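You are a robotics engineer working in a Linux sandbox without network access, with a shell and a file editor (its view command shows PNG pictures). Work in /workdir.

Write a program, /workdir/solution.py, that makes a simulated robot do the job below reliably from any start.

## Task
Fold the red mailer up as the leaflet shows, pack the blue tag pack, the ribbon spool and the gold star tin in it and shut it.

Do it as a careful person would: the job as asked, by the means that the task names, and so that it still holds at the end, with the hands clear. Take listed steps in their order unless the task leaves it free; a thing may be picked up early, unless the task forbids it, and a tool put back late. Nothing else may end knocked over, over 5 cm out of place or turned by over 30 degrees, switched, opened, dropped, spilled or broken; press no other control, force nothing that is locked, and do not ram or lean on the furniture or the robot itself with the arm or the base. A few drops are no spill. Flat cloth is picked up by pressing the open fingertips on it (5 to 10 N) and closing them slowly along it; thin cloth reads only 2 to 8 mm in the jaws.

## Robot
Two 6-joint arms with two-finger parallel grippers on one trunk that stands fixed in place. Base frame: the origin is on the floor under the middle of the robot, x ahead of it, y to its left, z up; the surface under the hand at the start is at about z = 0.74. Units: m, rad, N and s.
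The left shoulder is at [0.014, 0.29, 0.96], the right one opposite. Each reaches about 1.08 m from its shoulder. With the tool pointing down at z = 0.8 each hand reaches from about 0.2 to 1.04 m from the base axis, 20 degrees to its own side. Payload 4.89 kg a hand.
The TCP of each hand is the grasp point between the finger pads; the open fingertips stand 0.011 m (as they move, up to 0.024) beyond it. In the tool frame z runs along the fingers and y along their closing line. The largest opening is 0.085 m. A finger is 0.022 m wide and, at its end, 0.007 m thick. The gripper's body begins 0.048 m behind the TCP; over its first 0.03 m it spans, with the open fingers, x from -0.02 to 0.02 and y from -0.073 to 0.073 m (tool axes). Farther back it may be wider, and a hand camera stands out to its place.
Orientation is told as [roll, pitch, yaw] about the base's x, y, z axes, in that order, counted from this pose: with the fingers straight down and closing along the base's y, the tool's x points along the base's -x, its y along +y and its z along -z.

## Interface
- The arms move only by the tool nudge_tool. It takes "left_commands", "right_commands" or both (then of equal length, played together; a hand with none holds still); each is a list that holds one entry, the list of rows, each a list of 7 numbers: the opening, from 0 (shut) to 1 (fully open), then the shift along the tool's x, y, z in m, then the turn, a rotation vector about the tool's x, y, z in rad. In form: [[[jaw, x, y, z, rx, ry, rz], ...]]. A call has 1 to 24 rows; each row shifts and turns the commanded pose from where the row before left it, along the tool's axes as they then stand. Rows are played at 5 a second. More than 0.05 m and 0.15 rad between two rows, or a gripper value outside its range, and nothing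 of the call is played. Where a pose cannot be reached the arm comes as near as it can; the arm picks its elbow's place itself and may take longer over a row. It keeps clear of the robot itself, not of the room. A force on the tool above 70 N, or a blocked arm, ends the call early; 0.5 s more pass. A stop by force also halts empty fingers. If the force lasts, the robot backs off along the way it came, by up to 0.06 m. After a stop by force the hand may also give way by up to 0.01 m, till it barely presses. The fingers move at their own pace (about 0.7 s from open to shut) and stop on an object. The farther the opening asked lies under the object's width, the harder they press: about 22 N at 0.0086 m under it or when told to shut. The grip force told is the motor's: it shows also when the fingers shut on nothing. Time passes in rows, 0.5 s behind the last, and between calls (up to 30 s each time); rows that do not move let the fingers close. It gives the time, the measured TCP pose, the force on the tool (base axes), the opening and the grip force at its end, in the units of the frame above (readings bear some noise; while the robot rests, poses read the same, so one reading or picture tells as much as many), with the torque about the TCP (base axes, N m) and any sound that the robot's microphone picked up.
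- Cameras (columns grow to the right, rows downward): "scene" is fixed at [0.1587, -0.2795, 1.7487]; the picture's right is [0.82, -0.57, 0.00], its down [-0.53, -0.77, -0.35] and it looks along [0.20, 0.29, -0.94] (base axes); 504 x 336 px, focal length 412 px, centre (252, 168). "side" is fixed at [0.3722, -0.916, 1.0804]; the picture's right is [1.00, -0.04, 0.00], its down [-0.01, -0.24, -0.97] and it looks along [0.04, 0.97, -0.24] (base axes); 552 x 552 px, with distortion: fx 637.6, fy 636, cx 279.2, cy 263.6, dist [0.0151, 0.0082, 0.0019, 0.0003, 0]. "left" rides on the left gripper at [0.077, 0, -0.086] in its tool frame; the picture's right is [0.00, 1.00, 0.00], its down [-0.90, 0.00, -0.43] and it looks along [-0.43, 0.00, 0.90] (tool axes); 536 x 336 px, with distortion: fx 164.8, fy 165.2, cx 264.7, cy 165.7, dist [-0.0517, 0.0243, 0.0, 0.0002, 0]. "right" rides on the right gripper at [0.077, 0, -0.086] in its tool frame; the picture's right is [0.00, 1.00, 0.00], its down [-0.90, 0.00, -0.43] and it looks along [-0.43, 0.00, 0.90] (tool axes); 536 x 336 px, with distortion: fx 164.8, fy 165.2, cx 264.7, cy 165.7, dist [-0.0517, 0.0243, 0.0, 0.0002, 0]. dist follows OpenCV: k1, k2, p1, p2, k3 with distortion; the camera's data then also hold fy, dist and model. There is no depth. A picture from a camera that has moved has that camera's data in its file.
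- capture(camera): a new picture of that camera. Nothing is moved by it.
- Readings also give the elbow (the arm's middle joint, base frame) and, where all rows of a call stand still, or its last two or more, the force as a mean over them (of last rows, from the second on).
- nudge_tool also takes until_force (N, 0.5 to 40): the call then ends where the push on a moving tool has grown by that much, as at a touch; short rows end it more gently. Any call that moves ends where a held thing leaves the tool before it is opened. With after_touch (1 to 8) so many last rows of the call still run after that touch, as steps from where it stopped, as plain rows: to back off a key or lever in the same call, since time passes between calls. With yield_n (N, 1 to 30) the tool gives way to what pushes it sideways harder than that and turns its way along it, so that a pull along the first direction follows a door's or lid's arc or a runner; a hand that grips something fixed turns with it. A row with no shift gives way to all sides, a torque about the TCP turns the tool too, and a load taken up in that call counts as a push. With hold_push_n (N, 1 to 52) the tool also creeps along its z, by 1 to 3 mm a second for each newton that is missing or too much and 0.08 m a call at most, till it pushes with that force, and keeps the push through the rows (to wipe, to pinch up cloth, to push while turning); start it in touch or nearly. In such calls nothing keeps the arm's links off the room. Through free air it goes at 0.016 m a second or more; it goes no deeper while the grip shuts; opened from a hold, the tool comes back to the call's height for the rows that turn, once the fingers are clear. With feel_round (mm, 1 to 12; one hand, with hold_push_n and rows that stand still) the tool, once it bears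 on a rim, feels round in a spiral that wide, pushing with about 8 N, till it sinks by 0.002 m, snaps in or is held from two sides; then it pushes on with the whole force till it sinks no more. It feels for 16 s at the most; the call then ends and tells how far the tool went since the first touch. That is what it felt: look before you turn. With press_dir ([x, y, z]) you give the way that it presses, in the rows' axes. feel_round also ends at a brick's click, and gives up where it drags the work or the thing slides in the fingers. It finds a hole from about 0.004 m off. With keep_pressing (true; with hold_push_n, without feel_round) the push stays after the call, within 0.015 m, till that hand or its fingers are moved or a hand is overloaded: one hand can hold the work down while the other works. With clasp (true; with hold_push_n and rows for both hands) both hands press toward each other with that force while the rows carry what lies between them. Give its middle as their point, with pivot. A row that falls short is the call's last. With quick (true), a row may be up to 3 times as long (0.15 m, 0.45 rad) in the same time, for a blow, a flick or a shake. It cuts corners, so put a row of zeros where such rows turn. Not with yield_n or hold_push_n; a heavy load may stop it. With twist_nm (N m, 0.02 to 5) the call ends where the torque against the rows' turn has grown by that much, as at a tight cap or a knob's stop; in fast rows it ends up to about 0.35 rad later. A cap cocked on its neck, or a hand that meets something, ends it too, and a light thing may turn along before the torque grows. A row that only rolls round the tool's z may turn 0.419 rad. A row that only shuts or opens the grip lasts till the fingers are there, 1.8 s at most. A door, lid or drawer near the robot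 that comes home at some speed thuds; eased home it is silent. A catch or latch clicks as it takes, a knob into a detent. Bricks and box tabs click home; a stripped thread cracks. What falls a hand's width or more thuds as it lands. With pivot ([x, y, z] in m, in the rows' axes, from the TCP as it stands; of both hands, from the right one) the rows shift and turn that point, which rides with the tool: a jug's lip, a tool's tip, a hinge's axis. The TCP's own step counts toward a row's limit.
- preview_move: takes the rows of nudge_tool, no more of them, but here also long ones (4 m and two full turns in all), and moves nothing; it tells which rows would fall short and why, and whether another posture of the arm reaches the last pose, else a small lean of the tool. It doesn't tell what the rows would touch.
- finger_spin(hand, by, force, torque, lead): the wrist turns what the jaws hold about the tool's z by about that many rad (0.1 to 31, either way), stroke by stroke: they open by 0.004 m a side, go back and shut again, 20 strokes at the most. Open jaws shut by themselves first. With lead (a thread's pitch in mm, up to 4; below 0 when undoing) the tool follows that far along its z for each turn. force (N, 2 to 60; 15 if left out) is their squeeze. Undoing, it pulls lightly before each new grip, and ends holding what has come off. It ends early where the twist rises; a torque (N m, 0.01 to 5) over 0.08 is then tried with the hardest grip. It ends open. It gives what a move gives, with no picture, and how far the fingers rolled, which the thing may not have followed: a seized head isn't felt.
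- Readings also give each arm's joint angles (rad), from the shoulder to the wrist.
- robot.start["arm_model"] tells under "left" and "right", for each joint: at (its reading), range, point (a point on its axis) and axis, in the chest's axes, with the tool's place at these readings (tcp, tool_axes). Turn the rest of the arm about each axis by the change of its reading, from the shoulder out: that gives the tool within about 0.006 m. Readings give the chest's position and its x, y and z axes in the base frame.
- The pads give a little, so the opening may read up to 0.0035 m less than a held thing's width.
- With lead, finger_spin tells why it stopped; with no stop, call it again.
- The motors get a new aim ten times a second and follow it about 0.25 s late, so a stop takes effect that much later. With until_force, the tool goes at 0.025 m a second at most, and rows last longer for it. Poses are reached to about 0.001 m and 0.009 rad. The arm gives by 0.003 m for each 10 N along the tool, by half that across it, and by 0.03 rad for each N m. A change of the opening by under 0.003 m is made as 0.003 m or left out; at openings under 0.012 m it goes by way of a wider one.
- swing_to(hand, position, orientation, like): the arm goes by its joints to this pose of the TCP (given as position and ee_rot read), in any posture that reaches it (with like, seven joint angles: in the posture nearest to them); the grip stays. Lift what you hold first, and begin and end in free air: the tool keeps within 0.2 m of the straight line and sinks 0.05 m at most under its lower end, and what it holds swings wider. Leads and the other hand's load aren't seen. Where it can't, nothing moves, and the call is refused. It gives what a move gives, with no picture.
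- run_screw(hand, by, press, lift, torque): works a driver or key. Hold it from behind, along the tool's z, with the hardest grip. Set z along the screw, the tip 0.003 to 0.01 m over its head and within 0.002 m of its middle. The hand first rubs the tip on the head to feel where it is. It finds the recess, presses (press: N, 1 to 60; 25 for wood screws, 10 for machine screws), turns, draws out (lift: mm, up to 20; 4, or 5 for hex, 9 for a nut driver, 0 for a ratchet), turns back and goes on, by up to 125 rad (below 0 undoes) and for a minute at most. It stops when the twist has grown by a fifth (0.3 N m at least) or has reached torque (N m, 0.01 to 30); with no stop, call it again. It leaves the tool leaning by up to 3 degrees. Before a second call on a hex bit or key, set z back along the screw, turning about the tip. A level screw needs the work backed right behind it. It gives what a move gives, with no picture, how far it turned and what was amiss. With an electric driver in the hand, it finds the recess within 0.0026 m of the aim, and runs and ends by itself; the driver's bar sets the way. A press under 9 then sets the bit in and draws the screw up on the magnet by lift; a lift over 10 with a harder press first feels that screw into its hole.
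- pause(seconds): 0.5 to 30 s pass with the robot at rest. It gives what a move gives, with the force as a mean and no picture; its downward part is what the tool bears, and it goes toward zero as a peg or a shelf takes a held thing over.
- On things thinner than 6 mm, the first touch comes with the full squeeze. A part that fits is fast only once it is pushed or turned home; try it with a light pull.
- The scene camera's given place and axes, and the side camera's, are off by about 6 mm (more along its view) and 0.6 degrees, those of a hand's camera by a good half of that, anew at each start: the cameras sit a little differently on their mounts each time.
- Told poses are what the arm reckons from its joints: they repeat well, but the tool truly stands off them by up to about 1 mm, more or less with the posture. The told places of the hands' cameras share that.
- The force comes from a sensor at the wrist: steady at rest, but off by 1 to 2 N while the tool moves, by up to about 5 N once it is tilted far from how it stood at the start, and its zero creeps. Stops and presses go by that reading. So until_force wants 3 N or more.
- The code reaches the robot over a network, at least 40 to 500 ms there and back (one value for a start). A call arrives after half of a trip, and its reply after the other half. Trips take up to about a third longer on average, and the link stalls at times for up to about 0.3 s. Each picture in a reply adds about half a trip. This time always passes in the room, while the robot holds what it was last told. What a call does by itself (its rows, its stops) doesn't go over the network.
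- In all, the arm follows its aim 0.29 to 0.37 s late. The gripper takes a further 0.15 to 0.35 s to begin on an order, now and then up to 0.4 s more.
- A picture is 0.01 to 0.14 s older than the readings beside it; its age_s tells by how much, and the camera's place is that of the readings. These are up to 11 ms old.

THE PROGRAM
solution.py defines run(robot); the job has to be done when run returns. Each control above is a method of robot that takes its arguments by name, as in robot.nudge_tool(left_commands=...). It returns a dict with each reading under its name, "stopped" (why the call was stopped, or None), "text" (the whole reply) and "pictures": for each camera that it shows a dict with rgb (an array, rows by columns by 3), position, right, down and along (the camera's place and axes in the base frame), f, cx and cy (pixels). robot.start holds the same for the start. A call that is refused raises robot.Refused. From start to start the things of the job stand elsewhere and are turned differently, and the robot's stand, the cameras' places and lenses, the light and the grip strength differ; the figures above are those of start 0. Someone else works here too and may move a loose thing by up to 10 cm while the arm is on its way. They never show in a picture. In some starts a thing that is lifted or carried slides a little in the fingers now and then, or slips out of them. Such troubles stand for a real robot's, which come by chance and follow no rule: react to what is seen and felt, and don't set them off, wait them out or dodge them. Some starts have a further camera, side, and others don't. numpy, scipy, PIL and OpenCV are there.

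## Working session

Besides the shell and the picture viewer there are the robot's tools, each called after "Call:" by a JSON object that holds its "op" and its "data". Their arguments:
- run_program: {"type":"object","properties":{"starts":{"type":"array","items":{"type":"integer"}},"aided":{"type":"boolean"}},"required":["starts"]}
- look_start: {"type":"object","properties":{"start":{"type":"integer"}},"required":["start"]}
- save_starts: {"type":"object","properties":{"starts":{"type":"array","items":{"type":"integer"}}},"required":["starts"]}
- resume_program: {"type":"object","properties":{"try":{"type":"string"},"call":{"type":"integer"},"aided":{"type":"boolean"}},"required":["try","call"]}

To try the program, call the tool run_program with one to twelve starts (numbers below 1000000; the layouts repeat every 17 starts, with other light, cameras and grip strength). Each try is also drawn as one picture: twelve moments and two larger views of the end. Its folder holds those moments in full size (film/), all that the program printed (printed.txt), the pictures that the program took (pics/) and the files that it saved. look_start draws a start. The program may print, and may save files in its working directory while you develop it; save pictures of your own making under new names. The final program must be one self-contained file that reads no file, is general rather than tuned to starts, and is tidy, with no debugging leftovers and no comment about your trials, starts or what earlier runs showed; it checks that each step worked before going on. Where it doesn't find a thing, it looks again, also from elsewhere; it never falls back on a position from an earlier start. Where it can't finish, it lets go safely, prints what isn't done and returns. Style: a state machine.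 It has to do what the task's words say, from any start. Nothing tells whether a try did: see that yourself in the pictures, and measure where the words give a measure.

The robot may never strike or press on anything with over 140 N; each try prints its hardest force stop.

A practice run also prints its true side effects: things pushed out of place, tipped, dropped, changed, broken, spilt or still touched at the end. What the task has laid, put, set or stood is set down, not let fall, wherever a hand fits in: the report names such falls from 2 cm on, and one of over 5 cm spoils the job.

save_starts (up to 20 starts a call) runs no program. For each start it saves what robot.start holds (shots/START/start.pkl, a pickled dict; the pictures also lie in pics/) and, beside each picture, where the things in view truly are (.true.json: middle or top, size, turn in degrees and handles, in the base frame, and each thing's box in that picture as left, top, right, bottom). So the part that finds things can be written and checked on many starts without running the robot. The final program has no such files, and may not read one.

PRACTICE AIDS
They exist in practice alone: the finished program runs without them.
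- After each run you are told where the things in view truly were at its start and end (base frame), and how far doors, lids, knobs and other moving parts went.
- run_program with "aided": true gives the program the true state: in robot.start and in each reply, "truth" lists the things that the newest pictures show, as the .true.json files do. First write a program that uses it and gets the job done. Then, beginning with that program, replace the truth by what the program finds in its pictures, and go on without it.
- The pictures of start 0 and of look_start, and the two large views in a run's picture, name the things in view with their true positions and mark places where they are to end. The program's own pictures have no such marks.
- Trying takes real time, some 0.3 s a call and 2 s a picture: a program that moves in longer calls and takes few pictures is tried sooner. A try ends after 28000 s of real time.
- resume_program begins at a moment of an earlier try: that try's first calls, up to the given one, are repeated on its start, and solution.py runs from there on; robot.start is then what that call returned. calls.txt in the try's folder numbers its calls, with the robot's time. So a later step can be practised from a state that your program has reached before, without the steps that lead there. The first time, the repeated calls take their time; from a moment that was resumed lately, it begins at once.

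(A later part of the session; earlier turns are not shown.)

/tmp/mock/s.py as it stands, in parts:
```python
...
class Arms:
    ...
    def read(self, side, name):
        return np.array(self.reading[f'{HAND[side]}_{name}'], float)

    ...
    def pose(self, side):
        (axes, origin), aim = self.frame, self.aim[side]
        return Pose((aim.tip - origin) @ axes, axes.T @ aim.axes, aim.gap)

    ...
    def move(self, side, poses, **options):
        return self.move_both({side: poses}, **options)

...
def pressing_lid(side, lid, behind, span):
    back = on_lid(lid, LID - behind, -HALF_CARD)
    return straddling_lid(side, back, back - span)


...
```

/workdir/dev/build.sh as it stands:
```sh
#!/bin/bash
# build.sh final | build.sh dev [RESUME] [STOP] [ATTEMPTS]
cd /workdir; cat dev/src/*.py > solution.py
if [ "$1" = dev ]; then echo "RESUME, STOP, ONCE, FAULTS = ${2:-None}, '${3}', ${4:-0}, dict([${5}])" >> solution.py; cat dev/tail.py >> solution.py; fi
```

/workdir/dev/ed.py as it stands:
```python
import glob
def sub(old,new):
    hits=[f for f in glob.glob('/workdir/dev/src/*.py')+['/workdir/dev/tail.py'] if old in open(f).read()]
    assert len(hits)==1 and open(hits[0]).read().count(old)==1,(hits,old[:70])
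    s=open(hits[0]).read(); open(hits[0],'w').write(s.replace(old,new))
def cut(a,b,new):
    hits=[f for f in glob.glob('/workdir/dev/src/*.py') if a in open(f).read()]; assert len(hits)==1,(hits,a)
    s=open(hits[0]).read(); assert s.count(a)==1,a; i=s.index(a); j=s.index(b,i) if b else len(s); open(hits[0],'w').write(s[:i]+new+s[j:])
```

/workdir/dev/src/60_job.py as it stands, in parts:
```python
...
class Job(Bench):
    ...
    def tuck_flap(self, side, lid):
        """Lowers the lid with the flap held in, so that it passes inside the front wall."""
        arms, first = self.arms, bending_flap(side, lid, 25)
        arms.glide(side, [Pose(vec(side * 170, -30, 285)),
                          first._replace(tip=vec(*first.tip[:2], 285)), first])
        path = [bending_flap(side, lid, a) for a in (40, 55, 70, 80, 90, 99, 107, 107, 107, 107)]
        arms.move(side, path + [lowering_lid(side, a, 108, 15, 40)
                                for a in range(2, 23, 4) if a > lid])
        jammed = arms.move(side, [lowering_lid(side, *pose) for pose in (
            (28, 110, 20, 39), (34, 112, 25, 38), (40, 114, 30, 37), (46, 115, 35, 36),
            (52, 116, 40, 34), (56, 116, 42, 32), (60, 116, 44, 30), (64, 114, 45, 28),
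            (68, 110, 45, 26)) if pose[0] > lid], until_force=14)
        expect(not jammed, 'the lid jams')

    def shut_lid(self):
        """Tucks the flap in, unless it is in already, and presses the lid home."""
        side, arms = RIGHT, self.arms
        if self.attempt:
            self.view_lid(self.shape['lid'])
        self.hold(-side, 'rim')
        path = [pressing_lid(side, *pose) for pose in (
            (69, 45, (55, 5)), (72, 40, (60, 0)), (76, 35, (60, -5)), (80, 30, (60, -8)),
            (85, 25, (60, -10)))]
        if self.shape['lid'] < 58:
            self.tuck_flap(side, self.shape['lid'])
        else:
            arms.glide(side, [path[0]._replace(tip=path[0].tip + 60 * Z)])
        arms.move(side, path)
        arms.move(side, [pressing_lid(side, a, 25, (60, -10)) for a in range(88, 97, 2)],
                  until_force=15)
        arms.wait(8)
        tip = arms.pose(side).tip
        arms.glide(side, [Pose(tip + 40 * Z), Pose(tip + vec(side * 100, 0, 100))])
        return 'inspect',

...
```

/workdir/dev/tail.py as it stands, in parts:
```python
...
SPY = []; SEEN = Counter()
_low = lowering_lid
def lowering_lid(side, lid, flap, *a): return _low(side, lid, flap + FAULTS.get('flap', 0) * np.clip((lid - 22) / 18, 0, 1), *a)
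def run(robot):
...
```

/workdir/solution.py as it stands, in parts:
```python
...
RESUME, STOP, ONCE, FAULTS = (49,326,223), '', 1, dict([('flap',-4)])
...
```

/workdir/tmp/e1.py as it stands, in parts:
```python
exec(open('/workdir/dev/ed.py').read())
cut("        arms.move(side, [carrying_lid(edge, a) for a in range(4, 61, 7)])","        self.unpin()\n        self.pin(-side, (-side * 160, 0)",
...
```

Call:
{"op": "resume_program", "data": {"try": "049_start223", "call": 326, "aided": true}}

```text
start 223: the program ran to its end; ended at 717 s after 8 calls; force stops 0; side effects: none; picture: runs/050_start223/film.png
truly, at the start (base frame, m): red mailer middle [0.338, 0.142, 0.741], turned -96.0 degrees; blue tag pack middle [0.492, -0.188, 0.756], turned -92.0 degrees; red mailer inside top [0.342, 0.141, 0.743], turned -96.0 degrees; ribbon spool middle [0.313, -0.181, 0.756], turned -92.0 degrees; gold star tin middle [0.402, -0.184, 0.756], turned -92.0 degrees; red mailer left lid wing middle [0.543, 0.23, 0.741], turned to 0.0 degrees (shut 90.0, open 0.0); mailer leaflet middle [0.798, 0.071, 0.873], turned -94.0 degrees; red mailer tuck flap middle [0.623, 0.112, 0.741], turned to -0.0 degrees (shut 90.0, open 0.0); red mailer lid middle [0.531, 0.121, 0.741], turned to -0.0 degrees (shut 90.0, open 0.0); goods board middle [0.402, -0.184, 0.744], turned -92.0 degrees; red mailer left back ear middle [0.446, 0.249, 0.741], turned to 0.0 degrees (shut 90.0, open 0.0); red mailer back wall middle [0.435, 0.131, 0.741], turned to -0.0 degrees (shut 90.0, open 0.0); advent wreath leaflet middle [0.634, -0.7, 0.833], turned -90.0 degrees; red mailer left inner wall middle [0.359, 0.35, 0.741], turned to 0.0 degrees (shut 90.0, open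 0.0); red mailer left wall top middle [0.355, 0.311, 0.741], turned to 0.0 degrees (shut 90.0, open 0.0); red mailer left outer wall middle [0.351, 0.271, 0.741], turned to 0.0 degrees (shut 90.0, open 0.0)
truly, at the end (base frame, m): red mailer middle [0.52, 0.177, 0.741], turned -94.0 degrees; blue tag pack middle [0.528, 0.219, 0.751], turned 1.0 degrees; red mailer inside top [0.524, 0.177, 0.743], turned -94.0 degrees; ribbon spool middle [0.547, 0.156, 0.751], turned -92.0 degrees; gold star tin middle [0.493, 0.161, 0.751], turned -92.0 degrees; red mailer left lid wing middle [0.531, 0.255, 0.85], turned to 95.9 degrees (shut 90.0, open 0.0); red mailer right lid wing middle [0.519, 0.099, 0.85], turned to 98.2 degrees (shut 90.0, open 0.0); red mailer right wall top middle [0.513, 0.087, 0.814], turned to 92.2 degrees (shut 90.0, open 0.0); red mailer left wall top middle [0.526, 0.267, 0.814], turned to 92.9 degrees (shut 90.0, open 0.0); red mailer tuck flap middle [0.483, 0.18, 0.913], turned to 59.8 degrees (shut 90.0, open 0.0); red mailer right front ear middle [0.479, 0.089, 0.777], turned to 89.6 degrees (shut 90.0, open 0.0); red mailer left front ear middle [0.492, 0.269, 0.777], turned to 89.6 degrees (shut 90.0, open 0.0); red mailer right outer wall middle [0.513, 0.084, 0.778], turned to 89.6 degrees (shut 90.0, open 0.0); red mailer left outer wall middle [0.527, 0.27, 0.778], turned to 89.6 degrees (shut 90.0, open 0.0); red mailer right inner wall middle [0.513, 0.091, 0.778], turned to 87.2 degrees (shut 90.0, open 0.0); red mailer left inner wall middle [0.526, 0.263, 0.778], turned to 86.5 degrees (shut 90.0, open 0.0)
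truly, parts that move: red mailer left lid wing turns from 90 (shut) to 0 (open) degrees: 0 at the start, 0 to 164.1 on the way, 95.9 at the end; red mailer tuck flap turns from 90 (shut) to 0 (open) degrees: -0 at the start, -6.6 to 105 on the way, 59.8 at the end; red mailer lid turns from 90 (shut) to 0 (open) degrees: -0 at the start, -3.2 to 59.3 on the way, 32.5 at the end; red mailer left back ear turns from 90 (shut) to 0 (open) degrees: 0 at the start, -76 to 152 on the way, 89.6 at the end; red mailer back wall turns from 90 (shut) to 0 (open) degrees: -0 at the start, -0 to 161.8 on the way, 90.5 at the end; red mailer left inner wall turns from 90 (shut) to 0 (open) degrees: 0 at the start, 0 to 129.2 on the way, 86.5 at the end; red mailer left wall top turns from 90 (shut) to 0 (open) degrees: 0 at the start, -4.1 to 94.8 on the way, 92.9 at the end; red mailer left outer wall turns from 90 (shut) to 0 (open) degrees: 0 at the start, 0 to 90.4 on the way, 89.6 at the end
shut lid
  setback: the lid jams
Not done: "shut lid" and the steps after it.
```

```bash
cd /workdir && cut -c1-170 runs/050_start223/log.txt | head -20; dev/build.sh dev "(49,326,223)" '' 1 "('flap',10)"
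```

```text
shut lid
=== ('shut_lid',) after call 326
#327 tuck_flap:1535 t696 r(10.1,73.3,250.6) w53.9 >> F=90 B=90 tk=44 Rw=98 Rbe=90 Rfe=90 Ro=90 Rt=92 Ri=87 Lw=96 Lbe=90 Lfe=90 Lo=90 Lt=93 Li=86 x=520 y=177 yaw=-94 pack(
#328 tuck_flap:1538 t700 r(9.7,3.3,171.4) F(1,-1,2) w40.9 >> lid=20 tk=105
#329 tuck_flap:1540 t704 r(9.4,-28.3,113.3) F(0,-2,5) w49.6 TOUCH >> lid=57
  setback: the lid jams
#330 withdraw:988 t706 r(9.9,-27.1,111.3) F(0,-3,1) w66.7 >> lid=59 tk=93
#331 withdraw:991 t708 r(24.8,-35.1,162.1) w66.0 >> lid=40 tk=66
#332 park:849 t712 r(170.0,-49.9,199.9) >> lid=32 tk=60
#333 unpin:868 t714 l(-95.1,-16.7,93.0) 
#334 park:849 t717 l(-169.9,-49.9,199.4) 
Not done: "shut lid" and the steps after it.
```

Call:
{"op": "resume_program", "data": {"try": "049_start223", "call": 326, "aided": true}}

```text
start 223: the program ran to its end; ended at 741 s after 17 calls; force stops 0; side effects: none; picture: runs/051_start223/film.png
truly, at the start (base frame, m): red mailer middle [0.338, 0.142, 0.741], turned -96.0 degrees; blue tag pack middle [0.492, -0.188, 0.756], turned -92.0 degrees; red mailer inside top [0.342, 0.141, 0.743], turned -96.0 degrees; ribbon spool middle [0.313, -0.181, 0.756], turned -92.0 degrees; gold star tin middle [0.402, -0.184, 0.756], turned -92.0 degrees; red mailer left lid wing middle [0.543, 0.23, 0.741], turned to 0.0 degrees (shut 90.0, open 0.0); mailer leaflet middle [0.798, 0.071, 0.873], turned -94.0 degrees; red mailer tuck flap middle [0.623, 0.112, 0.741], turned to -0.0 degrees (shut 90.0, open 0.0); red mailer lid middle [0.531, 0.121, 0.741], turned to -0.0 degrees (shut 90.0, open 0.0); goods board middle [0.402, -0.184, 0.744], turned -92.0 degrees; red mailer left back ear middle [0.446, 0.249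, 0.741], turned to 0.0 degrees (shut 90.0, open 0.0); red mailer back wall middle [0.435, 0.131, 0.741], turned to -0.0 degrees (shut 90.0, open 0.0); advent wreath leaflet middle [0.634, -0.7, 0.833], turned -90.0 degrees; red mailer left inner wall middle [0.359, 0.35, 0.741], turned to 0.0 degrees (shut 90.0, open 0.0); red mailer left wall top middle [0.355, 0.311, 0.741], turned to 0.0 degrees (shut 90.0, open 0.0); red mailer left outer wall middle [0.351, 0.271, 0.741], turned to 0.0 degrees (shut 90.0, open 0.0)
truly, at the end (base frame, m): red mailer left wall top middle [0.526, 0.267, 0.814], turned to 92.9 degrees (shut 90.0, open 0.0); red mailer right wall top middle [0.513, 0.087, 0.814], turned to 92.3 degrees (shut 90.0, open 0.0); red mailer left outer wall middle [0.527, 0.27, 0.778], turned to 89.6 degrees (shut 90.0, open 0.0); red mailer right outer wall middle [0.513, 0.084, 0.778], turned to 89.6 degrees (shut 90.0, open 0.0); red mailer left lid wing middle [0.527, 0.256, 0.785], turned to 95.9 degrees (shut 90.0, open 0.0); red mailer right lid wing middle [0.515, 0.099, 0.785], turned to 98.3 degrees (shut 90.0, open 0.0); red mailer left inner wall middle [0.526, 0.263, 0.778], turned to 86.5 degrees (shut 90.0, open 0.0); red mailer right inner wall middle [0.513, 0.091, 0.778], turned to 87.1 degrees (shut 90.0, open 0.0); red mailer lid middle [0.52, 0.177, 0.812], turned to 91.2 degrees (shut 90.0, open 0.0); red mailer front wall middle [0.458, 0.182, 0.778], turned to 89.3 degrees (shut 90.0, open 0.0); red mailer tuck flap middle [0.461, 0.181, 0.777], turned to 88.5 degrees (shut 90.0, open 0.0); red mailer back wall middle [0.58, 0.172, 0.778], turned to 91.0 degrees (shut 90.0, open 0.0); goods board middle [0.402, -0.184, 0.744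], turned -92.0 degrees; mailer leaflet middle [0.798, 0.071, 0.873], turned -94.0 degrees
truly, parts that move: red mailer left lid wing turns from 90 (shut) to 0 (open) degrees: 0 at the start, 0 to 95.9 on the way, 95.9 at the end; red mailer tuck flap turns from 90 (shut) to 0 (open) degrees: -0 at the start, -0 to 114.3 on the way, 88.5 at the end; red mailer lid turns from 90 (shut) to 0 (open) degrees: -0 at the start, -0 to 91.2 on the way, 91.2 at the end; red mailer left back ear turns from 90 (shut) to 0 (open) degrees: 0 at the start, 0 to 0 on the way, 0 at the end; red mailer back wall turns from 90 (shut) to 0 (open) degrees: -0 at the start, -0 to 91 on the way, 91 at the end; red mailer left inner wall turns from 90 (shut) to 0 (open) degrees: 0 at the start, 0 to 86.5 on the way, 86.5 at the end; red mailer left wall top turns from 90 (shut) to 0 (open) degrees: 0 at the start, 0 to 92.9 on the way, 92.9 at the end; red mailer left outer wall turns from 90 (shut) to 0 (open) degrees: 0 at the start, 0 to 89.9 on the way, 89.6 at the end
shut lid
inspect
The mailer is folded, packed and shut.
```

```bash
cd /workdir && cut -c1-170 runs/051_start223/log.txt | sed -n 4,18p; dev/build.sh dev "(49,326,223)" '' 1 "('flap',20)"
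```

```text
#328 tuck_flap:1538 t700 r(10.2,3.6,171.8) F(0,-1,3) w40.9 >> B=91 lid=21 tk=104
#329 tuck_flap:1540 t705 r(10.8,-27.9,105.1) F(2,-2,4) w44.0 >> lid=63 tk=114
#330 shut_lid:1559 t707 r(10.7,-61.2,94.0) w60.8 >> lid=83 tk=96
#331 shut_lid:1560 t709 r(10.1,-59.8,79.3) F(1,3,8) w62.0 >> lid=91 tk=88
#332 shut_lid:1562 t718 l(-96.3,-14.8,72.8) F(0,-2,34) r(10.2,-59.8,79.3) F(1,3,8) w62.3 
#333 shut_lid:1564 t720 r(110.0,-61.7,175.0) w60.5 
inspect
=== ('inspect',) after call 333
#334 unpin:868 t722 l(-94.7,-16.5,92.4) 
#335 park:849 t725 l(-170.1,-49.7,200.1) 
#336 park:849 t730 r(169.9,-50.6,200.6) 
#337 view_lid:1570 t731 l(-140.4,-10.3,110.4) F(2,1,1) r(140.4,-9.6,110.5) F(4,1,-0) 
#338 view_lid:1572 t735 l(-140.5,-10.0,110.0) F(2,1,1) r(140.3,-9.4,110.5) F(4,1,-0) 
   saw x=519(-0.9) y=177(-0.4) yaw=-94(-0.2) B=91(+0.5) tk=89(+0.6) F=88(-0.8) Lw=68(-27.5) lid=87(-4.0) Rw=69(-29.1) agree 0.91
#342 park:849 t739 l(-170.3,-49.9,200.0) 
```

Call:
{"op": "resume_program", "data": {"try": "049_start223", "call": 326, "aided": true}}

```text
start 223: the program ran to its end; ended at 741 s after 17 calls; force stops 0; side effects: none; picture: runs/052_start223/film.png
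truly, at the start (base frame, m): red mailer middle [0.338, 0.142, 0.741], turned -96.0 degrees; blue tag pack middle [0.492, -0.188, 0.756], turned -92.0 degrees; red mailer inside top [0.342, 0.141, 0.743], turned -96.0 degrees; ribbon spool middle [0.313, -0.181, 0.756], turned -92.0 degrees; gold star tin middle [0.402, -0.184, 0.756], turned -92.0 degrees; red mailer left lid wing middle [0.543, 0.23, 0.741], turned to 0.0 degrees (shut 90.0, open 0.0); mailer leaflet middle [0.798, 0.071, 0.873], turned -94.0 degrees; red mailer tuck flap middle [0.623, 0.112, 0.741], turned to -0.0 degrees (shut 90.0, open 0.0); red mailer lid middle [0.531, 0.121, 0.741], turned to -0.0 degrees (shut 90.0, open 0.0); goods board middle [0.402, -0.184, 0.744], turned -92.0 degrees; red mailer left back ear middle [0.446, 0.249, 0.741], turned to 0.0 degrees (shut 90.0, open 0.0); red mailer back wall middle [0.435, 0.131, 0.741], turned to -0.0 degrees (shut 90.0, open 0.0); advent wreath leaflet middle [0.634, -0.7, 0.833], turned -90.0 degrees; red mailer left inner wall middle [0.359, 0.35, 0.741], turned to 0.0 degrees (shut 90.0, open 0.0); red mailer left wall top middle [0.355, 0.311, 0.741], turned to 0.0 degrees (shut 90.0, open 0.0); red mailer left outer wall middle [0.351, 0.271, 0.741], turned to 0.0 degrees (shut 90.0, open 0.0)
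truly, at the end (base frame, m): red mailer left wall top middle [0.526, 0.267, 0.814], turned to 92.9 degrees (shut 90.0, open 0.0); red mailer right wall top middle [0.513, 0.087, 0.814], turned to 92.2 degrees (shut 90.0, open 0.0); red mailer left outer wall middle [0.526, 0.27, 0.778], turned to 89.6 degrees (shut 90.0, open 0.0); red mailer right outer wall middle [0.513, 0.083, 0.778], turned to 89.6 degrees (shut 90.0, open 0.0); red mailer left lid wing middle [0.527, 0.256, 0.785], turned to 95.9 degrees (shut 90.0, open 0.0); red mailer right lid wing middle [0.515, 0.099, 0.785], turned to 98.2 degrees (shut 90.0, open 0.0); red mailer left inner wall middle [0.526, 0.263, 0.778], turned to 86.6 degrees (shut 90.0, open 0.0); red mailer right inner wall middle [0.513, 0.091, 0.778], turned to 87.2 degrees (shut 90.0, open 0.0); red mailer lid middle [0.52, 0.177, 0.812], turned to 91.2 degrees (shut 90.0, open 0.0); red mailer front wall middle [0.458, 0.181, 0.778], turned to 89.3 degrees (shut 90.0, open 0.0); red mailer tuck flap middle [0.461, 0.181, 0.777], turned to 88.5 degrees (shut 90.0, open 0.0); red mailer back wall middle [0.58, 0.172, 0.778], turned to 91.0 degrees (shut 90.0, open 0.0); goods board middle [0.402, -0.184, 0.744], turned -92.0 degrees; mailer leaflet middle [0.798, 0.071, 0.873], turned -94.0 degrees
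truly, parts that move: red mailer left lid wing turns from 90 (shut) to 0 (open) degrees: 0 at the start, 0 to 95.9 on the way, 95.9 at the end; red mailer tuck flap turns from 90 (shut) to 0 (open) degrees: -0 at the start, -0 to 114.3 on the way, 88.5 at the end; red mailer lid turns from 90 (shut) to 0 (open) degrees: -0 at the start, -0 to 91.2 on the way, 91.2 at the end; red mailer left back ear turns from 90 (shut) to 0 (open) degrees: 0 at the start, 0 to 0 on the way, 0 at the end; red mailer back wall turns from 90 (shut) to 0 (open) degrees: -0 at the start, -0 to 91 on the way, 91 at the end; red mailer left inner wall turns from 90 (shut) to 0 (open) degrees: 0 at the start, 0 to 86.6 on the way, 86.6 at the end; red mailer left wall top turns from 90 (shut) to 0 (open) degrees: 0 at the start, 0 to 92.9 on the way, 92.9 at the end; red mailer left outer wall turns from 90 (shut) to 0 (open) degrees: 0 at the start, 0 to 89.8 on the way, 89.6 at the end
shut lid
inspect
The mailer is folded, packed and shut.
```

```bash
cd /workdir && cut -c1-170 runs/052_start223/log.txt | sed -n 4,7p; cat > /tmp/e.py <<'E'
exec(open('/workdir/dev/ed.py').read())
sub("""            (28, 110, 20, 39), (34, 112, 25, 38), (40, 114, 30, 37), (46, 115, 35, 36),
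            (52, 116, 40, 34), (56, 116, 42, 32), (60, 116, 44, 30), (64, 114, 45, 28),
            (68, 110, 45, 26)) if pose[0] > lid], until_force=14)
""","""            (28, 113, 20, 39), (34, 117, 25, 38), (40, 121, 30, 37), (46, 123, 35, 36),
            (52, 124, 40, 34), (56, 124, 42, 32), (60, 124, 44, 30), (64, 121, 45, 28),
            (68, 116, 45, 26)) if pose[0] > lid], until_force=14)
""")
sub("flap + FAULTS.get('flap', 0) * np.clip","flap + FAULTS.get('flap', 0) * (SPY[0].job.attempt == 0) * np.clip")
E
python3 /tmp/e.py; dev/build.sh dev "(49,326,223)" '' 0 "('flap',-13),('inspect',('shut_lid',))"
```

```text
#328 tuck_flap:1538 t700 r(10.3,3.7,171.7) F(-0,-1,3) w40.9 >> B=91 lid=21 tk=105
#329 tuck_flap:1540 t705 r(11.2,-25.7,105.3) F(1,-3,4) w44.3 >> lid=64 tk=114
#330 shut_lid:1559 t707 r(10.4,-61.0,93.9) w60.8 >> lid=83 tk=96
#331 shut_lid:1560 t709 r(10.6,-60.1,79.4) F(-0,2,9) w62.0 >> lid=91 tk=88
```

Call:
{"op": "resume_program", "data": {"try": "049_start223", "call": 326, "aided": true}}

```text
start 223: the program ran to its end; ended at 845 s after 64 calls; force stops 0; side effects: none; picture: runs/053_start223/film.png
truly, at the start (base frame, m): red mailer middle [0.338, 0.142, 0.741], turned -96.0 degrees; blue tag pack middle [0.492, -0.188, 0.756], turned -92.0 degrees; red mailer inside top [0.342, 0.141, 0.743], turned -96.0 degrees; ribbon spool middle [0.313, -0.181, 0.756], turned -92.0 degrees; gold star tin middle [0.402, -0.184, 0.756], turned -92.0 degrees; red mailer left lid wing middle [0.543, 0.23, 0.741], turned to 0.0 degrees (shut 90.0, open 0.0); mailer leaflet middle [0.798, 0.071, 0.873], turned -94.0 degrees; red mailer tuck flap middle [0.623, 0.112, 0.741], turned to -0.0 degrees (shut 90.0,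 open 0.0); red mailer lid middle [0.531, 0.121, 0.741], turned to -0.0 degrees (shut 90.0, open 0.0); goods board middle [0.402, -0.184, 0.744], turned -92.0 degrees; red mailer left back ear middle [0.446, 0.249, 0.741], turned to 0.0 degrees (shut 90.0, open 0.0); red mailer back wall middle [0.435, 0.131, 0.741], turned to -0.0 degrees (shut 90.0, open 0.0); advent wreath leaflet middle [0.634, -0.7, 0.833], turned -90.0 degrees; red mailer left inner wall middle [0.359, 0.35, 0.741], turned to 0.0 degrees (shut 90.0, open 0.0); red mailer left wall top middle [0.355, 0.311, 0.741], turned to 0.0 degrees (shut 90.0, open 0.0); red mailer left outer wall middle [0.351, 0.271, 0.741], turned to 0.0 degrees (shut 90.0, open 0.0)
truly, at the end (base frame, m): red mailer left wall top middle [0.527, 0.267, 0.814], turned to 92.8 degrees (shut 90.0, open 0.0); red mailer right wall top middle [0.514, 0.087, 0.814], turned to 92.2 degrees (shut 90.0, open 0.0); red mailer left outer wall middle [0.528, 0.27, 0.778], turned to 89.6 degrees (shut 90.0, open 0.0); red mailer right outer wall middle [0.514, 0.083, 0.778], turned to 89.6 degrees (shut 90.0, open 0.0); red mailer left lid wing middle [0.528, 0.256, 0.785], turned to 95.9 degrees (shut 90.0, open 0.0); red mailer right lid wing middle [0.516, 0.099, 0.785], turned to 98.2 degrees (shut 90.0, open 0.0); red mailer left inner wall middle [0.527, 0.263, 0.778], turned to 86.6 degrees (shut 90.0, open 0.0); red mailer right inner wall middle [0.514, 0.091, 0.778], turned to 87.2 degrees (shut 90.0, open 0.0); red mailer lid middle [0.521, 0.177, 0.812], turned to 91.2 degrees (shut 90.0, open 0.0); red mailer front wall middle [0.459, 0.181, 0.778], turned to 89.3 degrees (shut 90.0, open 0.0); red mailer tuck flap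 middle [0.462, 0.181, 0.777], turned to 88.5 degrees (shut 90.0, open 0.0); red mailer back wall middle [0.581, 0.172, 0.778], turned to 91.0 degrees (shut 90.0, open 0.0); goods board middle [0.402, -0.184, 0.744], turned -92.0 degrees; mailer leaflet middle [0.798, 0.071, 0.873], turned -94.0 degrees
truly, parts that move: red mailer left lid wing turns from 90 (shut) to 0 (open) degrees: 0 at the start, 0 to 95.9 on the way, 95.9 at the end; red mailer tuck flap turns from 90 (shut) to 0 (open) degrees: -0 at the start, -0 to 105.1 on the way, 88.5 at the end; red mailer lid turns from 90 (shut) to 0 (open) degrees: -0 at the start, -0 to 91.2 on the way, 91.2 at the end; red mailer left back ear turns from 90 (shut) to 0 (open) degrees: 0 at the start, 0 to 0 on the way, 0 at the end; red mailer back wall turns from 90 (shut) to 0 (open) degrees: -0 at the start, -0 to 91 on the way, 91 at the end; red mailer left inner wall turns from 90 (shut) to 0 (open) degrees: 0 at the start, 0 to 86.6 on the way, 86.6 at the end; red mailer left wall top turns from 90 (shut) to 0 (open) degrees: 0 at the start, 0 to 92.9 on the way, 92.8 at the end; red mailer left outer wall turns from 90 (shut) to 0 (open) degrees: 0 at the start, 0 to 89.8 on the way, 89.6 at the end
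shut lid
  setback: the lid jams
shut lid
inspect
shut lid
inspect
The mailer is folded, packed and shut.
```

```bash
cd /workdir && cut -c1-170 runs/053_start223/log.txt | grep -E "saw|tuck_flap|shut_lid|===" 
```

```text
=== ('shut_lid',) after call 326
#327 tuck_flap:1535 t696 r(10.1,73.3,250.0) w53.9 >> F=90 B=90 tk=44 Rw=98 Rbe=90 Rfe=90 Ro=90 Rt=92 Ri=87 Lw=96 Lbe=90 Lfe=90 Lo=90 Lt=93 Li=86 x=520 y=177 yaw=-94 pack(
#328 tuck_flap:1538 t700 r(9.8,3.1,171.3) F(1,-0,2) w40.9 >> B=91 lid=20 tk=105
#329 tuck_flap:1540 t704 r(10.3,-28.2,114.4) F(-0,-2,2) w54.2 TOUCH >> lid=58 tk=98
=== ('shut_lid',) after call 334
   saw x=519(-0.8) y=177(-0.1) yaw=-94(-0.2) B=90(+0.1) tk=61(+0.4) F=89(-0.6) Lw=97(+1.1) lid=32(-0.4) Rw=100(+1.2) agree 0.88
   saw x=519(-0.8) y=178(+0.7) yaw=-94(-0.2) B=91(+0.3) tk=63(+2.9) F=88(-1.6) Lw=85(-11.3) lid=32(-0.4) Rw=85(-12.8) agree 0.95
#347 tuck_flap:1535 t743 r(10.0,-21.3,228.1) w53.9 
#348 tuck_flap:1538 t746 r(9.9,-10.7,163.7) F(1,-4,1) w54.2 >> B=90 tk=102
#349 tuck_flap:1540 t750 r(9.6,-29.8,104.3) F(1,-3,2) w45.3 >> lid=67 tk=104
#350 shut_lid:1559 t752 r(9.8,-62.0,93.6) w60.8 >> B=91 lid=83 tk=96
#351 shut_lid:1560 t754 r(9.7,-60.5,79.3) F(1,3,8) w62.0 >> lid=91 tk=88
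#352 shut_lid:1562 t763 l(-97.1,-13.0,72.5) F(0,-3,35) r(9.6,-60.5,79.2) F(2,3,8) w62.3 
#353 shut_lid:1564 t765 r(109.6,-62.4,175.2) w60.5 
=== ('inspect',) after call 353
   saw x=520(-0.3) y=177(-0.4) yaw=-94(-0.2) B=91(+0.5) tk=89(+0.6) F=89(-0.6) Lw=68(-27.9) lid=87(-4.2) Rw=78(-20.5) agree 0.91
=== ('shut_lid',) after call 363
   saw x=520(-0.1) y=177(-0.3) yaw=-94(-0.2) B=91(+0.5) tk=89(+0.7) F=89(-0.6) Lw=68(-27.8) lid=87(-4.2) Rw=78(-20.5) agree 0.91
   saw x=520(-0.2) y=177(+0.4) yaw=-94(-0.2) B=91(+0.2) tk=88(-0.6) F=88(-1.3) Lw=66(-30.2) lid=87(-4.0) Rw=74(-23.7) agree 0.96
#376 shut_lid:1558 t809 r(10.1,-35.1,163.2) w55.2 
#377 shut_lid:1559 t812 r(9.5,-61.1,92.7) w60.1 
#378 shut_lid:1560 t814 r(9.7,-59.8,79.2) F(2,3,9) w62.0 
#379 shut_lid:1562 t823 l(-97.2,-14.1,72.4) F(1,-5,33) r(9.6,-59.7,79.0) F(2,3,9) w62.3 
#380 shut_lid:1564 t825 r(109.6,-60.8,174.9) w60.1 
=== ('inspect',) after call 380
   saw x=520(+0.1) y=176(-0.7) yaw=-94(-0.2) B=92(+0.5) tk=89(+0.8) F=88(-0.9) Lw=68(-28.1) lid=87(-4.4) Rw=69(-29.2) agree 0.91
```

```bash
cd /workdir && dev/build.sh dev "(49,326,223)" 'inspect' 2 "(('tuck_flap',3),9),(('tuck_flap',6),8)"
```

```text
(no output)
```

Call:
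{"op": "resume_program", "data": {"try": "049_start223", "call": 326, "aided": true}}

```text
start 223: the program ran to its end; ended at 756 s after 27 calls; force stops 1, the hardest at 94 N; side effects: none; picture: runs/054_start223/film.png
truly, at the start (base frame, m): red mailer middle [0.338, 0.142, 0.741], turned -96.0 degrees; blue tag pack middle [0.492, -0.188, 0.756], turned -92.0 degrees; red mailer inside top [0.342, 0.141, 0.743], turned -96.0 degrees; ribbon spool middle [0.313, -0.181, 0.756], turned -92.0 degrees; gold star tin middle [0.402, -0.184, 0.756], turned -92.0 degrees; red mailer left lid wing middle [0.543, 0.23, 0.741], turned to 0.0 degrees (shut 90.0, open 0.0); mailer leaflet middle [0.798, 0.071, 0.873], turned -94.0 degrees; red mailer tuck flap middle [0.623, 0.112, 0.741], turned to -0.0 degrees (shut 90.0, open 0.0); red mailer lid middle [0.531, 0.121, 0.741], turned to -0.0 degrees (shut 90.0, open 0.0); goods board middle [0.402, -0.184, 0.744], turned -92.0 degrees; red mailer left back ear middle [0.446, 0.249, 0.741], turned to 0.0 degrees (shut 90.0, open 0.0); red mailer back wall middle [0.435, 0.131, 0.741], turned to -0.0 degrees (shut 90.0, open 0.0); advent wreath leaflet middle [0.634, -0.7, 0.833], turned -90.0 degrees; red mailer left inner wall middle [0.359, 0.35, 0.741], turned to 0.0 degrees (shut 90.0, open 0.0); red mailer left wall top middle [0.355, 0.311, 0.741], turned to 0.0 degrees (shut 90.0, open 0.0); red mailer left outer wall middle [0.351, 0.271, 0.741], turned to 0.0 degrees (shut 90.0, open 0.0)
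truly, at the end (base frame, m): red mailer inside top [0.524, 0.175, 0.743], turned -94.0 degrees; gold star tin middle [0.494, 0.16, 0.751], turned -93.0 degrees; red mailer right wall top middle [0.513, 0.086, 0.814], turned to 92.3 degrees (shut 90.0, open 0.0); red mailer left wall top middle [0.527, 0.266, 0.814], turned to 92.7 degrees (shut 90.0, open 0.0); red mailer right lid wing middle [0.51, 0.098, 0.811], turned to 98.2 degrees (shut 90.0, open 0.0); red mailer left lid wing middle [0.522, 0.255, 0.811], turned to 95.8 degrees (shut 90.0, open 0.0); red mailer right outer wall middle [0.513, 0.082, 0.778], turned to 89.6 degrees (shut 90.0, open 0.0); red mailer left outer wall middle [0.528, 0.269, 0.778], turned to 89.6 degrees (shut 90.0, open 0.0); red mailer left inner wall middle [0.527, 0.262, 0.778], turned to 86.7 degrees (shut 90.0, open 0.0); red mailer tuck flap middle [0.466, 0.18, 0.825], turned to 103.0 degrees (shut 90.0, open 0.0); red mailer lid middle [0.526, 0.175, 0.836], turned to 68.7 degrees (shut 90.0, open 0.0); red mailer front wall middle [0.458, 0.18, 0.778], turned to 88.9 degrees (shut 90.0, open 0.0); red mailer back wall middle [0.582, 0.171, 0.778], turned to 89.9 degrees (shut 90.0, open 0.0); goods board middle [0.402, -0.184, 0.744], turned -92.0 degrees; mailer leaflet middle [0.798, 0.071, 0.873], turned -94.0 degrees
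truly, parts that move: red mailer left lid wing turns from 90 (shut) to 0 (open) degrees: 0 at the start, 0 to 95.9 on the way, 95.8 at the end; red mailer tuck flap turns from 90 (shut) to 0 (open) degrees: -0 at the start, -0 to 105.8 on the way, 103 at the end; red mailer lid turns from 90 (shut) to 0 (open) degrees: -0 at the start, -0 to 68.9 on the way, 68.7 at the end; red mailer left back ear turns from 90 (shut) to 0 (open) degrees: 0 at the start, 0 to 0 on the way, 0 at the end; red mailer back wall turns from 90 (shut) to 0 (open) degrees: -0 at the start, -0 to 91 on the way, 89.9 at the end; red mailer left inner wall turns from 90 (shut) to 0 (open) degrees: 0 at the start, 0 to 86.7 on the way, 86.7 at the end; red mailer left wall top turns from 90 (shut) to 0 (open) degrees: 0 at the start, 0 to 92.9 on the way, 92.7 at the end; red mailer left outer wall turns from 90 (shut) to 0 (open) degrees: 0 at the start, 0 to 89.8 on the way, 89.6 at the end
shut lid
  setback: injected fault
shut lid
  setback: stopped in row 4 (left hand): the force on the tool passed its limit at 94 N (the readings are from after the stop); the commanded pose is now the measured one
Not done: "shut lid" and the steps after it.
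```

```bash
cd /workdir && cut -c1-150 runs/054_start223/log.txt | grep -E "saw|tuck_flap|shut_lid|===" 
```

```text
=== ('shut_lid',) after call 326
#327 tuck_flap:1535 t696 r(9.8,73.0,249.8) w53.9 >> F=90 B=90 tk=44 Rw=98 Rbe=90 Rfe=90 Ro=90 Rt=92 Ri=87 Lw=96 Lbe=90 Lfe=90 Lo=90 Lt=93 Li=86 x=520 
#328 tuck_flap:1538 t700 r(10.2,3.6,171.8) F(0,-1,3) w40.9 >> B=91 lid=21 tk=104
#329 tuck_flap:1540 t704 r(10.1,-29.6,105.1) F(-0,-2,4) w45.6 injected fault >> lid=65
=== ('shut_lid',) after call 334
   saw x=519(-0.9) y=177(-0.5) yaw=-94(-0.2) B=90(+0.4) tk=106(+1.5) F=89(-0.4) Lw=83(-12.4) lid=63(-0.7) Rw=109(+10.6) agree 0.92
   saw x=519(-0.9) y=177(+0.4) yaw=-94(-0.2) B=90(+0.7) tk=106(+2.2) F=88(-1.5) Lw=56(-40.4) lid=63(-0.3) Rw=109(+10.6) agree 0.95
#347 shut_lid:1558 t742 r(9.6,-36.8,163.1) w55.5 
#348 shut_lid:1559 t743 r(10.4,-36.3,112.6) w60.8 stopped in row 4 (left hand): the force on the tool passed its limit at 94 N (the readings are from 
```

```bash
cd /workdir && cut -c1-230 runs/054_start223/log.txt | sed -n '5,32p'; ls runs/054_start223/film runs/054_start223/pics | tr '\n' ' '; tail -14 runs/054_start223/calls.txt | tr '\n' ';'
```

```text
#329 tuck_flap:1540 t704 r(10.1,-29.6,105.1) F(-0,-2,4) w45.6 injected fault >> lid=65
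  setback: injected fault
#330 withdraw:988 t706 r(10.1,-28.5,103.2) w62.3 >> lid=64
#331 withdraw:991 t708 r(25.7,-38.5,153.9) w62.3 >> B=90
#332 park:849 t712 r(169.9,-49.5,199.6) 
#333 unpin:868 t713 l(-94.9,-16.7,93.0) 
#334 park:849 t717 l(-170.2,-49.6,200.2) 
shut lid
=== ('shut_lid',) after call 334
#335 view_lid:1570 t720 l(-140.1,-10.2,109.6) F(2,0,2) r(140.2,-11.1,109.9) F(4,1,-0) 
#336 view_lid:1572 t723 l(-140.1,-10.1,109.5) r(140.2,-11.1,109.9) F(4,1,0) 
   saw x=519(-0.9) y=177(-0.5) yaw=-94(-0.2) B=90(+0.4) tk=106(+1.5) F=89(-0.4) Lw=83(-12.4) lid=63(-0.7) Rw=109(+10.6) agree 0.92
#340 park:849 t727 l(-169.9,-50.1,200.0) 
#341 park:849 t730 r(170.4,-49.1,199.9) 
#342 hold:896 t733 l(-130.1,-29.6,125.1) 
#343 pin:854 t735 l(-97.1,-15.0,80.0) 
#344 pin:855 t737 l(-96.9,-14.7,73.1) F(1,-5,31) 
   saw x=519(-0.9) y=177(+0.4) yaw=-94(-0.2) B=90(+0.7) tk=106(+2.2) F=88(-1.5) Lw=56(-40.4) lid=63(-0.3) Rw=109(+10.6) agree 0.95
#347 shut_lid:1558 t742 r(9.6,-36.8,163.1) w55.5 
#348 shut_lid:1559 t743 r(10.4,-36.3,112.6) w60.8 stopped in row 4 (left hand): the force on the tool passed its limit at 94 N (the readings are from after the stop); the commanded pose is now the mea >> lid=69 tk=103
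  setback: stopped in row 4 (left hand): the force on the tool passed its limit at 94 N (the readings are from after the stop); the commanded pose is now the measured one
#349 withdraw:988 t745 r(10.3,-36.4,112.4) w76.9 
#350 withdraw:991 t747 r(25.7,-39.9,165.1) w76.9 
#351 park:849 t751 r(169.8,-49.5,200.6) 
#352 unpin:868 t752 l(-96.5,-14.1,104.7) 
#353 park:849 t756 l(-170.2,-49.7,200.0) 
Not done: "shut lid" and the steps after it.
runs/054_start223/film: 00_691s.png 01_691s.png 02_691s.png 03_724s.png 04_724s.png 05_724s.png 06_724s.png 07_724s.png 08_724s.png 09_756s.png 10_756s.png 11_756s.png  runs/054_start223/pics: 376_right.json 376_right.png 387_scene.json 387_scene.png 388_left.json 388_left.png 389_right.json 389_right.png 395_left.json 395_left.png 396_right.json 396_right.png 340 727.1 s nudge_tool;341 730.0 s nudge_tool;342 733.4 s nudge_tool;343 735.1 s nudge_tool;344 737.0 s nudge_tool;345 737.3 s capture;346 737.8 s capture;347 741.7 s nudge_tool;348 743.2 s nudge_tool;349 745.0 s nudge_tool;350 747.0 s nudge_tool;351 750.8 s nudge_tool;352 752.3 s nudge_tool;353 755.9 s nudge_tool;
```

View /workdir/runs/054_start223/film.png

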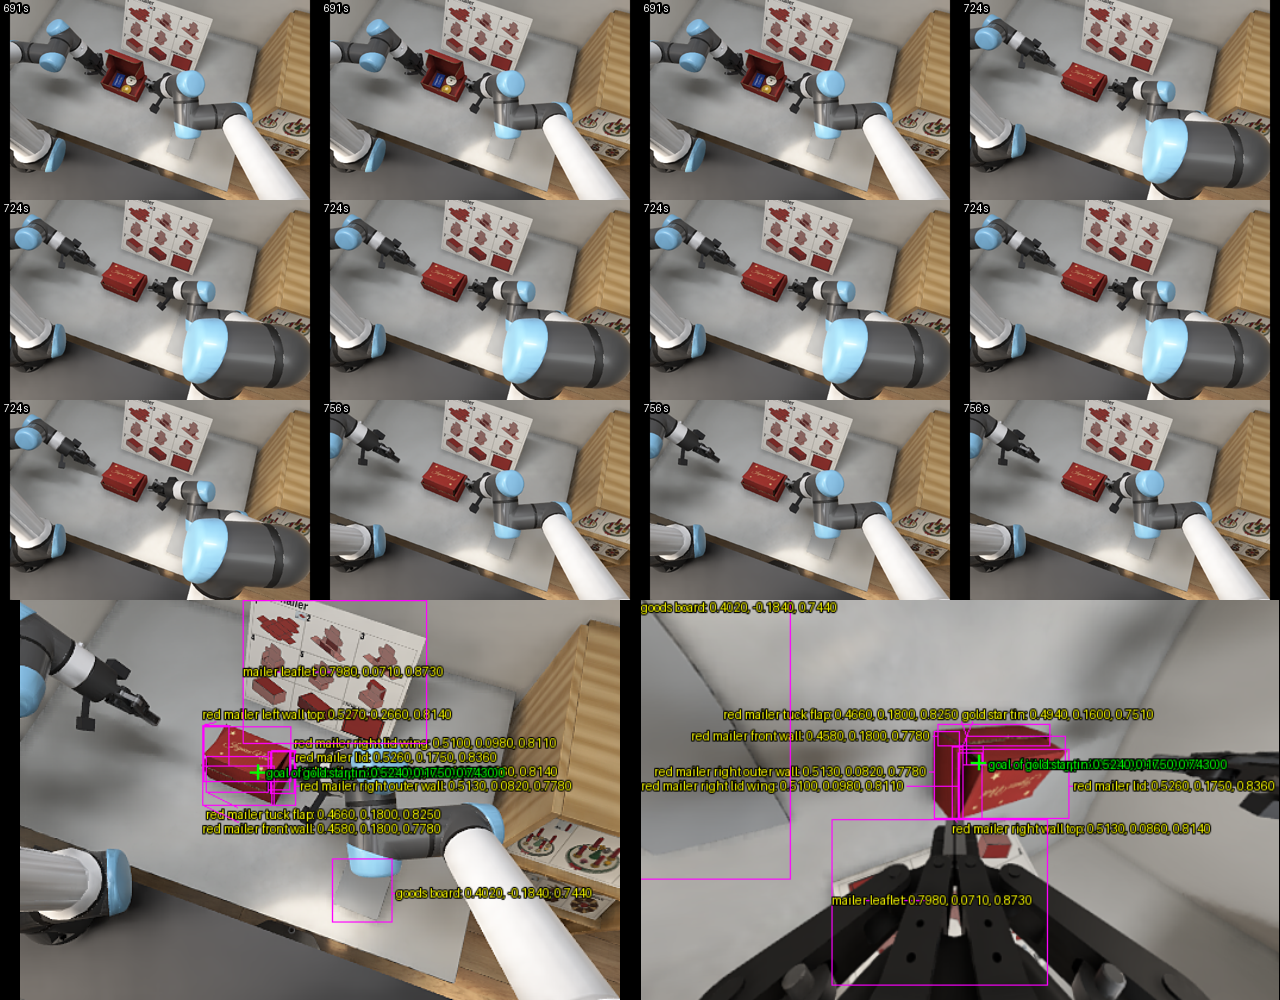

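```bash
cd /workdir && cat > /tmp/e.py <<'E'
exec(open('/workdir/dev/ed.py').read())
sub("""            (85, 25, (60, -10)))]
""","""            *((lid, 25, (60, -10)) for lid in (85, 88, 90, 92, 94, 96)))]
""")
sub("""        arms.move(side, path)
        arms.move(side, [pressing_lid(side, a, 25, (60, -10)) for a in range(88, 97, 2)],
                  until_force=15)
""","""        arms.move(side, path, until_force=15)
""")
E
python3 /tmp/e.py; dev/build.sh dev "(49,326,223)" '' 3 "(('tuck_flap',3),7)"
```

```text
(no output)
```

Call:
{"op": "resume_program", "data": {"try": "049_start223", "call": 326, "aided": true}}

```text
start 223: the program ran to its end; ended at 785 s after 36 calls; force stops 0; side effects: none; picture: runs/055_start223/film.png
truly, at the start (base frame, m): red mailer middle [0.338, 0.142, 0.741], turned -96.0 degrees; blue tag pack middle [0.492, -0.188, 0.756], turned -92.0 degrees; red mailer inside top [0.342, 0.141, 0.743], turned -96.0 degrees; ribbon spool middle [0.313, -0.181, 0.756], turned -92.0 degrees; gold star tin middle [0.402, -0.184, 0.756], turned -92.0 degrees; red mailer left lid wing middle [0.543, 0.23, 0.741], turned to 0.0 degrees (shut 90.0, open 0.0); mailer leaflet middle [0.798, 0.071, 0.873], turned -94.0 degrees; red mailer tuck flap middle [0.623, 0.112, 0.741], turned to -0.0 degrees (shut 90.0, open 0.0); red mailer lid middle [0.531, 0.121, 0.741], turned to -0.0 degrees (shut 90.0, open 0.0); goods board middle [0.402, -0.184, 0.744], turned -92.0 degrees; red mailer left back ear middle [0.446, 0.249, 0.741], turned to 0.0 degrees (shut 90.0, open 0.0); red mailer back wall middle [0.435, 0.131, 0.741], turned to -0.0 degrees (shut 90.0, open 0.0); advent wreath leaflet middle [0.634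, -0.7, 0.833], turned -90.0 degrees; red mailer left inner wall middle [0.359, 0.35, 0.741], turned to 0.0 degrees (shut 90.0, open 0.0); red mailer left wall top middle [0.355, 0.311, 0.741], turned to 0.0 degrees (shut 90.0, open 0.0); red mailer left outer wall middle [0.351, 0.271, 0.741], turned to 0.0 degrees (shut 90.0, open 0.0)
truly, at the end (base frame, m): red mailer left wall top middle [0.527, 0.267, 0.814], turned to 92.8 degrees (shut 90.0, open 0.0); red mailer right wall top middle [0.514, 0.087, 0.814], turned to 92.2 degrees (shut 90.0, open 0.0); red mailer left outer wall middle [0.527, 0.27, 0.778], turned to 89.6 degrees (shut 90.0, open 0.0); red mailer right outer wall middle [0.513, 0.083, 0.778], turned to 89.6 degrees (shut 90.0, open 0.0); red mailer left lid wing middle [0.527, 0.256, 0.785], turned to 95.9 degrees (shut 90.0, open 0.0); red mailer right lid wing middle [0.516, 0.099, 0.785], turned to 98.2 degrees (shut 90.0, open 0.0); red mailer left inner wall middle [0.527, 0.263, 0.778], turned to 86.6 degrees (shut 90.0, open 0.0); red mailer right inner wall middle [0.514, 0.09, 0.778], turned to 87.2 degrees (shut 90.0, open 0.0); red mailer lid middle [0.52, 0.177, 0.812], turned to 91.2 degrees (shut 90.0, open 0.0); red mailer front wall middle [0.458, 0.181, 0.778], turned to 89.3 degrees (shut 90.0, open 0.0); red mailer tuck flap middle [0.461, 0.181, 0.777], turned to 88.5 degrees (shut 90.0, open 0.0); red mailer back wall middle [0.581, 0.172, 0.778], turned to 91.0 degrees (shut 90.0, open 0.0); goods board middle [0.402, -0.184, 0.744], turned -92.0 degrees; mailer leaflet middle [0.798, 0.071, 0.873], turned -94.0 degrees
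truly, parts that move: red mailer left lid wing turns from 90 (shut) to 0 (open) degrees: 0 at the start, 0 to 95.9 on the way, 95.9 at the end; red mailer tuck flap turns from 90 (shut) to 0 (open) degrees: -0 at the start, -0 to 114.3 on the way, 88.5 at the end; red mailer lid turns from 90 (shut) to 0 (open) degrees: -0 at the start, -0 to 91.2 on the way, 91.2 at the end; red mailer left back ear turns from 90 (shut) to 0 (open) degrees: 0 at the start, 0 to 0 on the way, 0 at the end; red mailer back wall turns from 90 (shut) to 0 (open) degrees: -0 at the start, -0 to 91 on the way, 91 at the end; red mailer left inner wall turns from 90 (shut) to 0 (open) degrees: 0 at the start, 0 to 86.6 on the way, 86.6 at the end; red mailer left wall top turns from 90 (shut) to 0 (open) degrees: 0 at the start, 0 to 92.9 on the way, 92.8 at the end; red mailer left outer wall turns from 90 (shut) to 0 (open) degrees: 0 at the start, 0 to 89.8 on the way, 89.6 at the end
shut lid
  setback: injected fault
shut lid
inspect
The mailer is folded, packed and shut.
```

```bash
cd /workdir && cut -c1-170 runs/055_start223/log.txt | grep -E "saw|tuck_flap|shut_lid|===" 
```

```text
=== ('shut_lid',) after call 326
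#327 tuck_flap:1535 t696 r(10.1,73.3,250.0) w53.9 >> F=90 B=90 tk=44 Rw=98 Rbe=90 Rfe=90 Ro=90 Rt=92 Ri=87 Lw=96 Lbe=90 Lfe=90 Lo=90 Lt=93 Li=86 x=520 y=177 yaw=-94 pack(
#328 tuck_flap:1538 t700 r(9.8,3.1,171.3) F(1,-0,2) w40.9 >> B=91 lid=20 tk=105
#329 tuck_flap:1540 t704 r(10.3,-23.0,115.3) F(1,-2,5) w45.6 injected fault >> lid=54 tk=114
=== ('shut_lid',) after call 334
   saw x=519(-0.7) y=177(-0.3) yaw=-94(-0.2) B=91(+0.1) tk=65(+0.3) F=89(-0.8) Lw=97(+1.0) lid=29(-0.2) Rw=99(+0.8) agree 0.87
   saw x=519(-0.9) y=177(+0.3) yaw=-94(-0.2) B=91(+0.3) tk=76(+11.0) F=88(-1.7) Lw=79(-16.5) lid=29(-0.2) Rw=88(-9.9) agree 0.93
#347 tuck_flap:1535 t743 r(9.3,-15.0,232.7) w53.9 
#348 tuck_flap:1538 t746 r(10.1,-5.8,166.5) F(1,-3,1) w53.9 >> tk=104
#349 tuck_flap:1540 t750 r(9.9,-29.3,105.6) F(1,-3,3) w45.6 >> B=89 lid=66
#350 shut_lid:1559 t753 r(10.2,-60.6,79.3) F(0,3,8) w62.0 >> B=91 lid=91 tk=88
#351 shut_lid:1560 t762 l(-96.9,-13.6,72.7) F(1,-4,33) r(10.2,-60.6,79.3) F(0,3,8) w62.0 
#352 shut_lid:1562 t764 r(109.7,-62.5,175.3) w60.5 
=== ('inspect',) after call 352
   saw x=520(-0.2) y=176(-0.7) yaw=-94(-0.2) B=92(+0.5) tk=89(+0.6) F=89(-0.5) Lw=68(-27.5) lid=87(-4.1) Rw=78(-20.4) agree 0.91
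```

```bash
cd /workdir && dev/build.sh dev "(49,326,223)" '' 3 "(('tuck_flap',3),9)"
```

```text
(no output)
```

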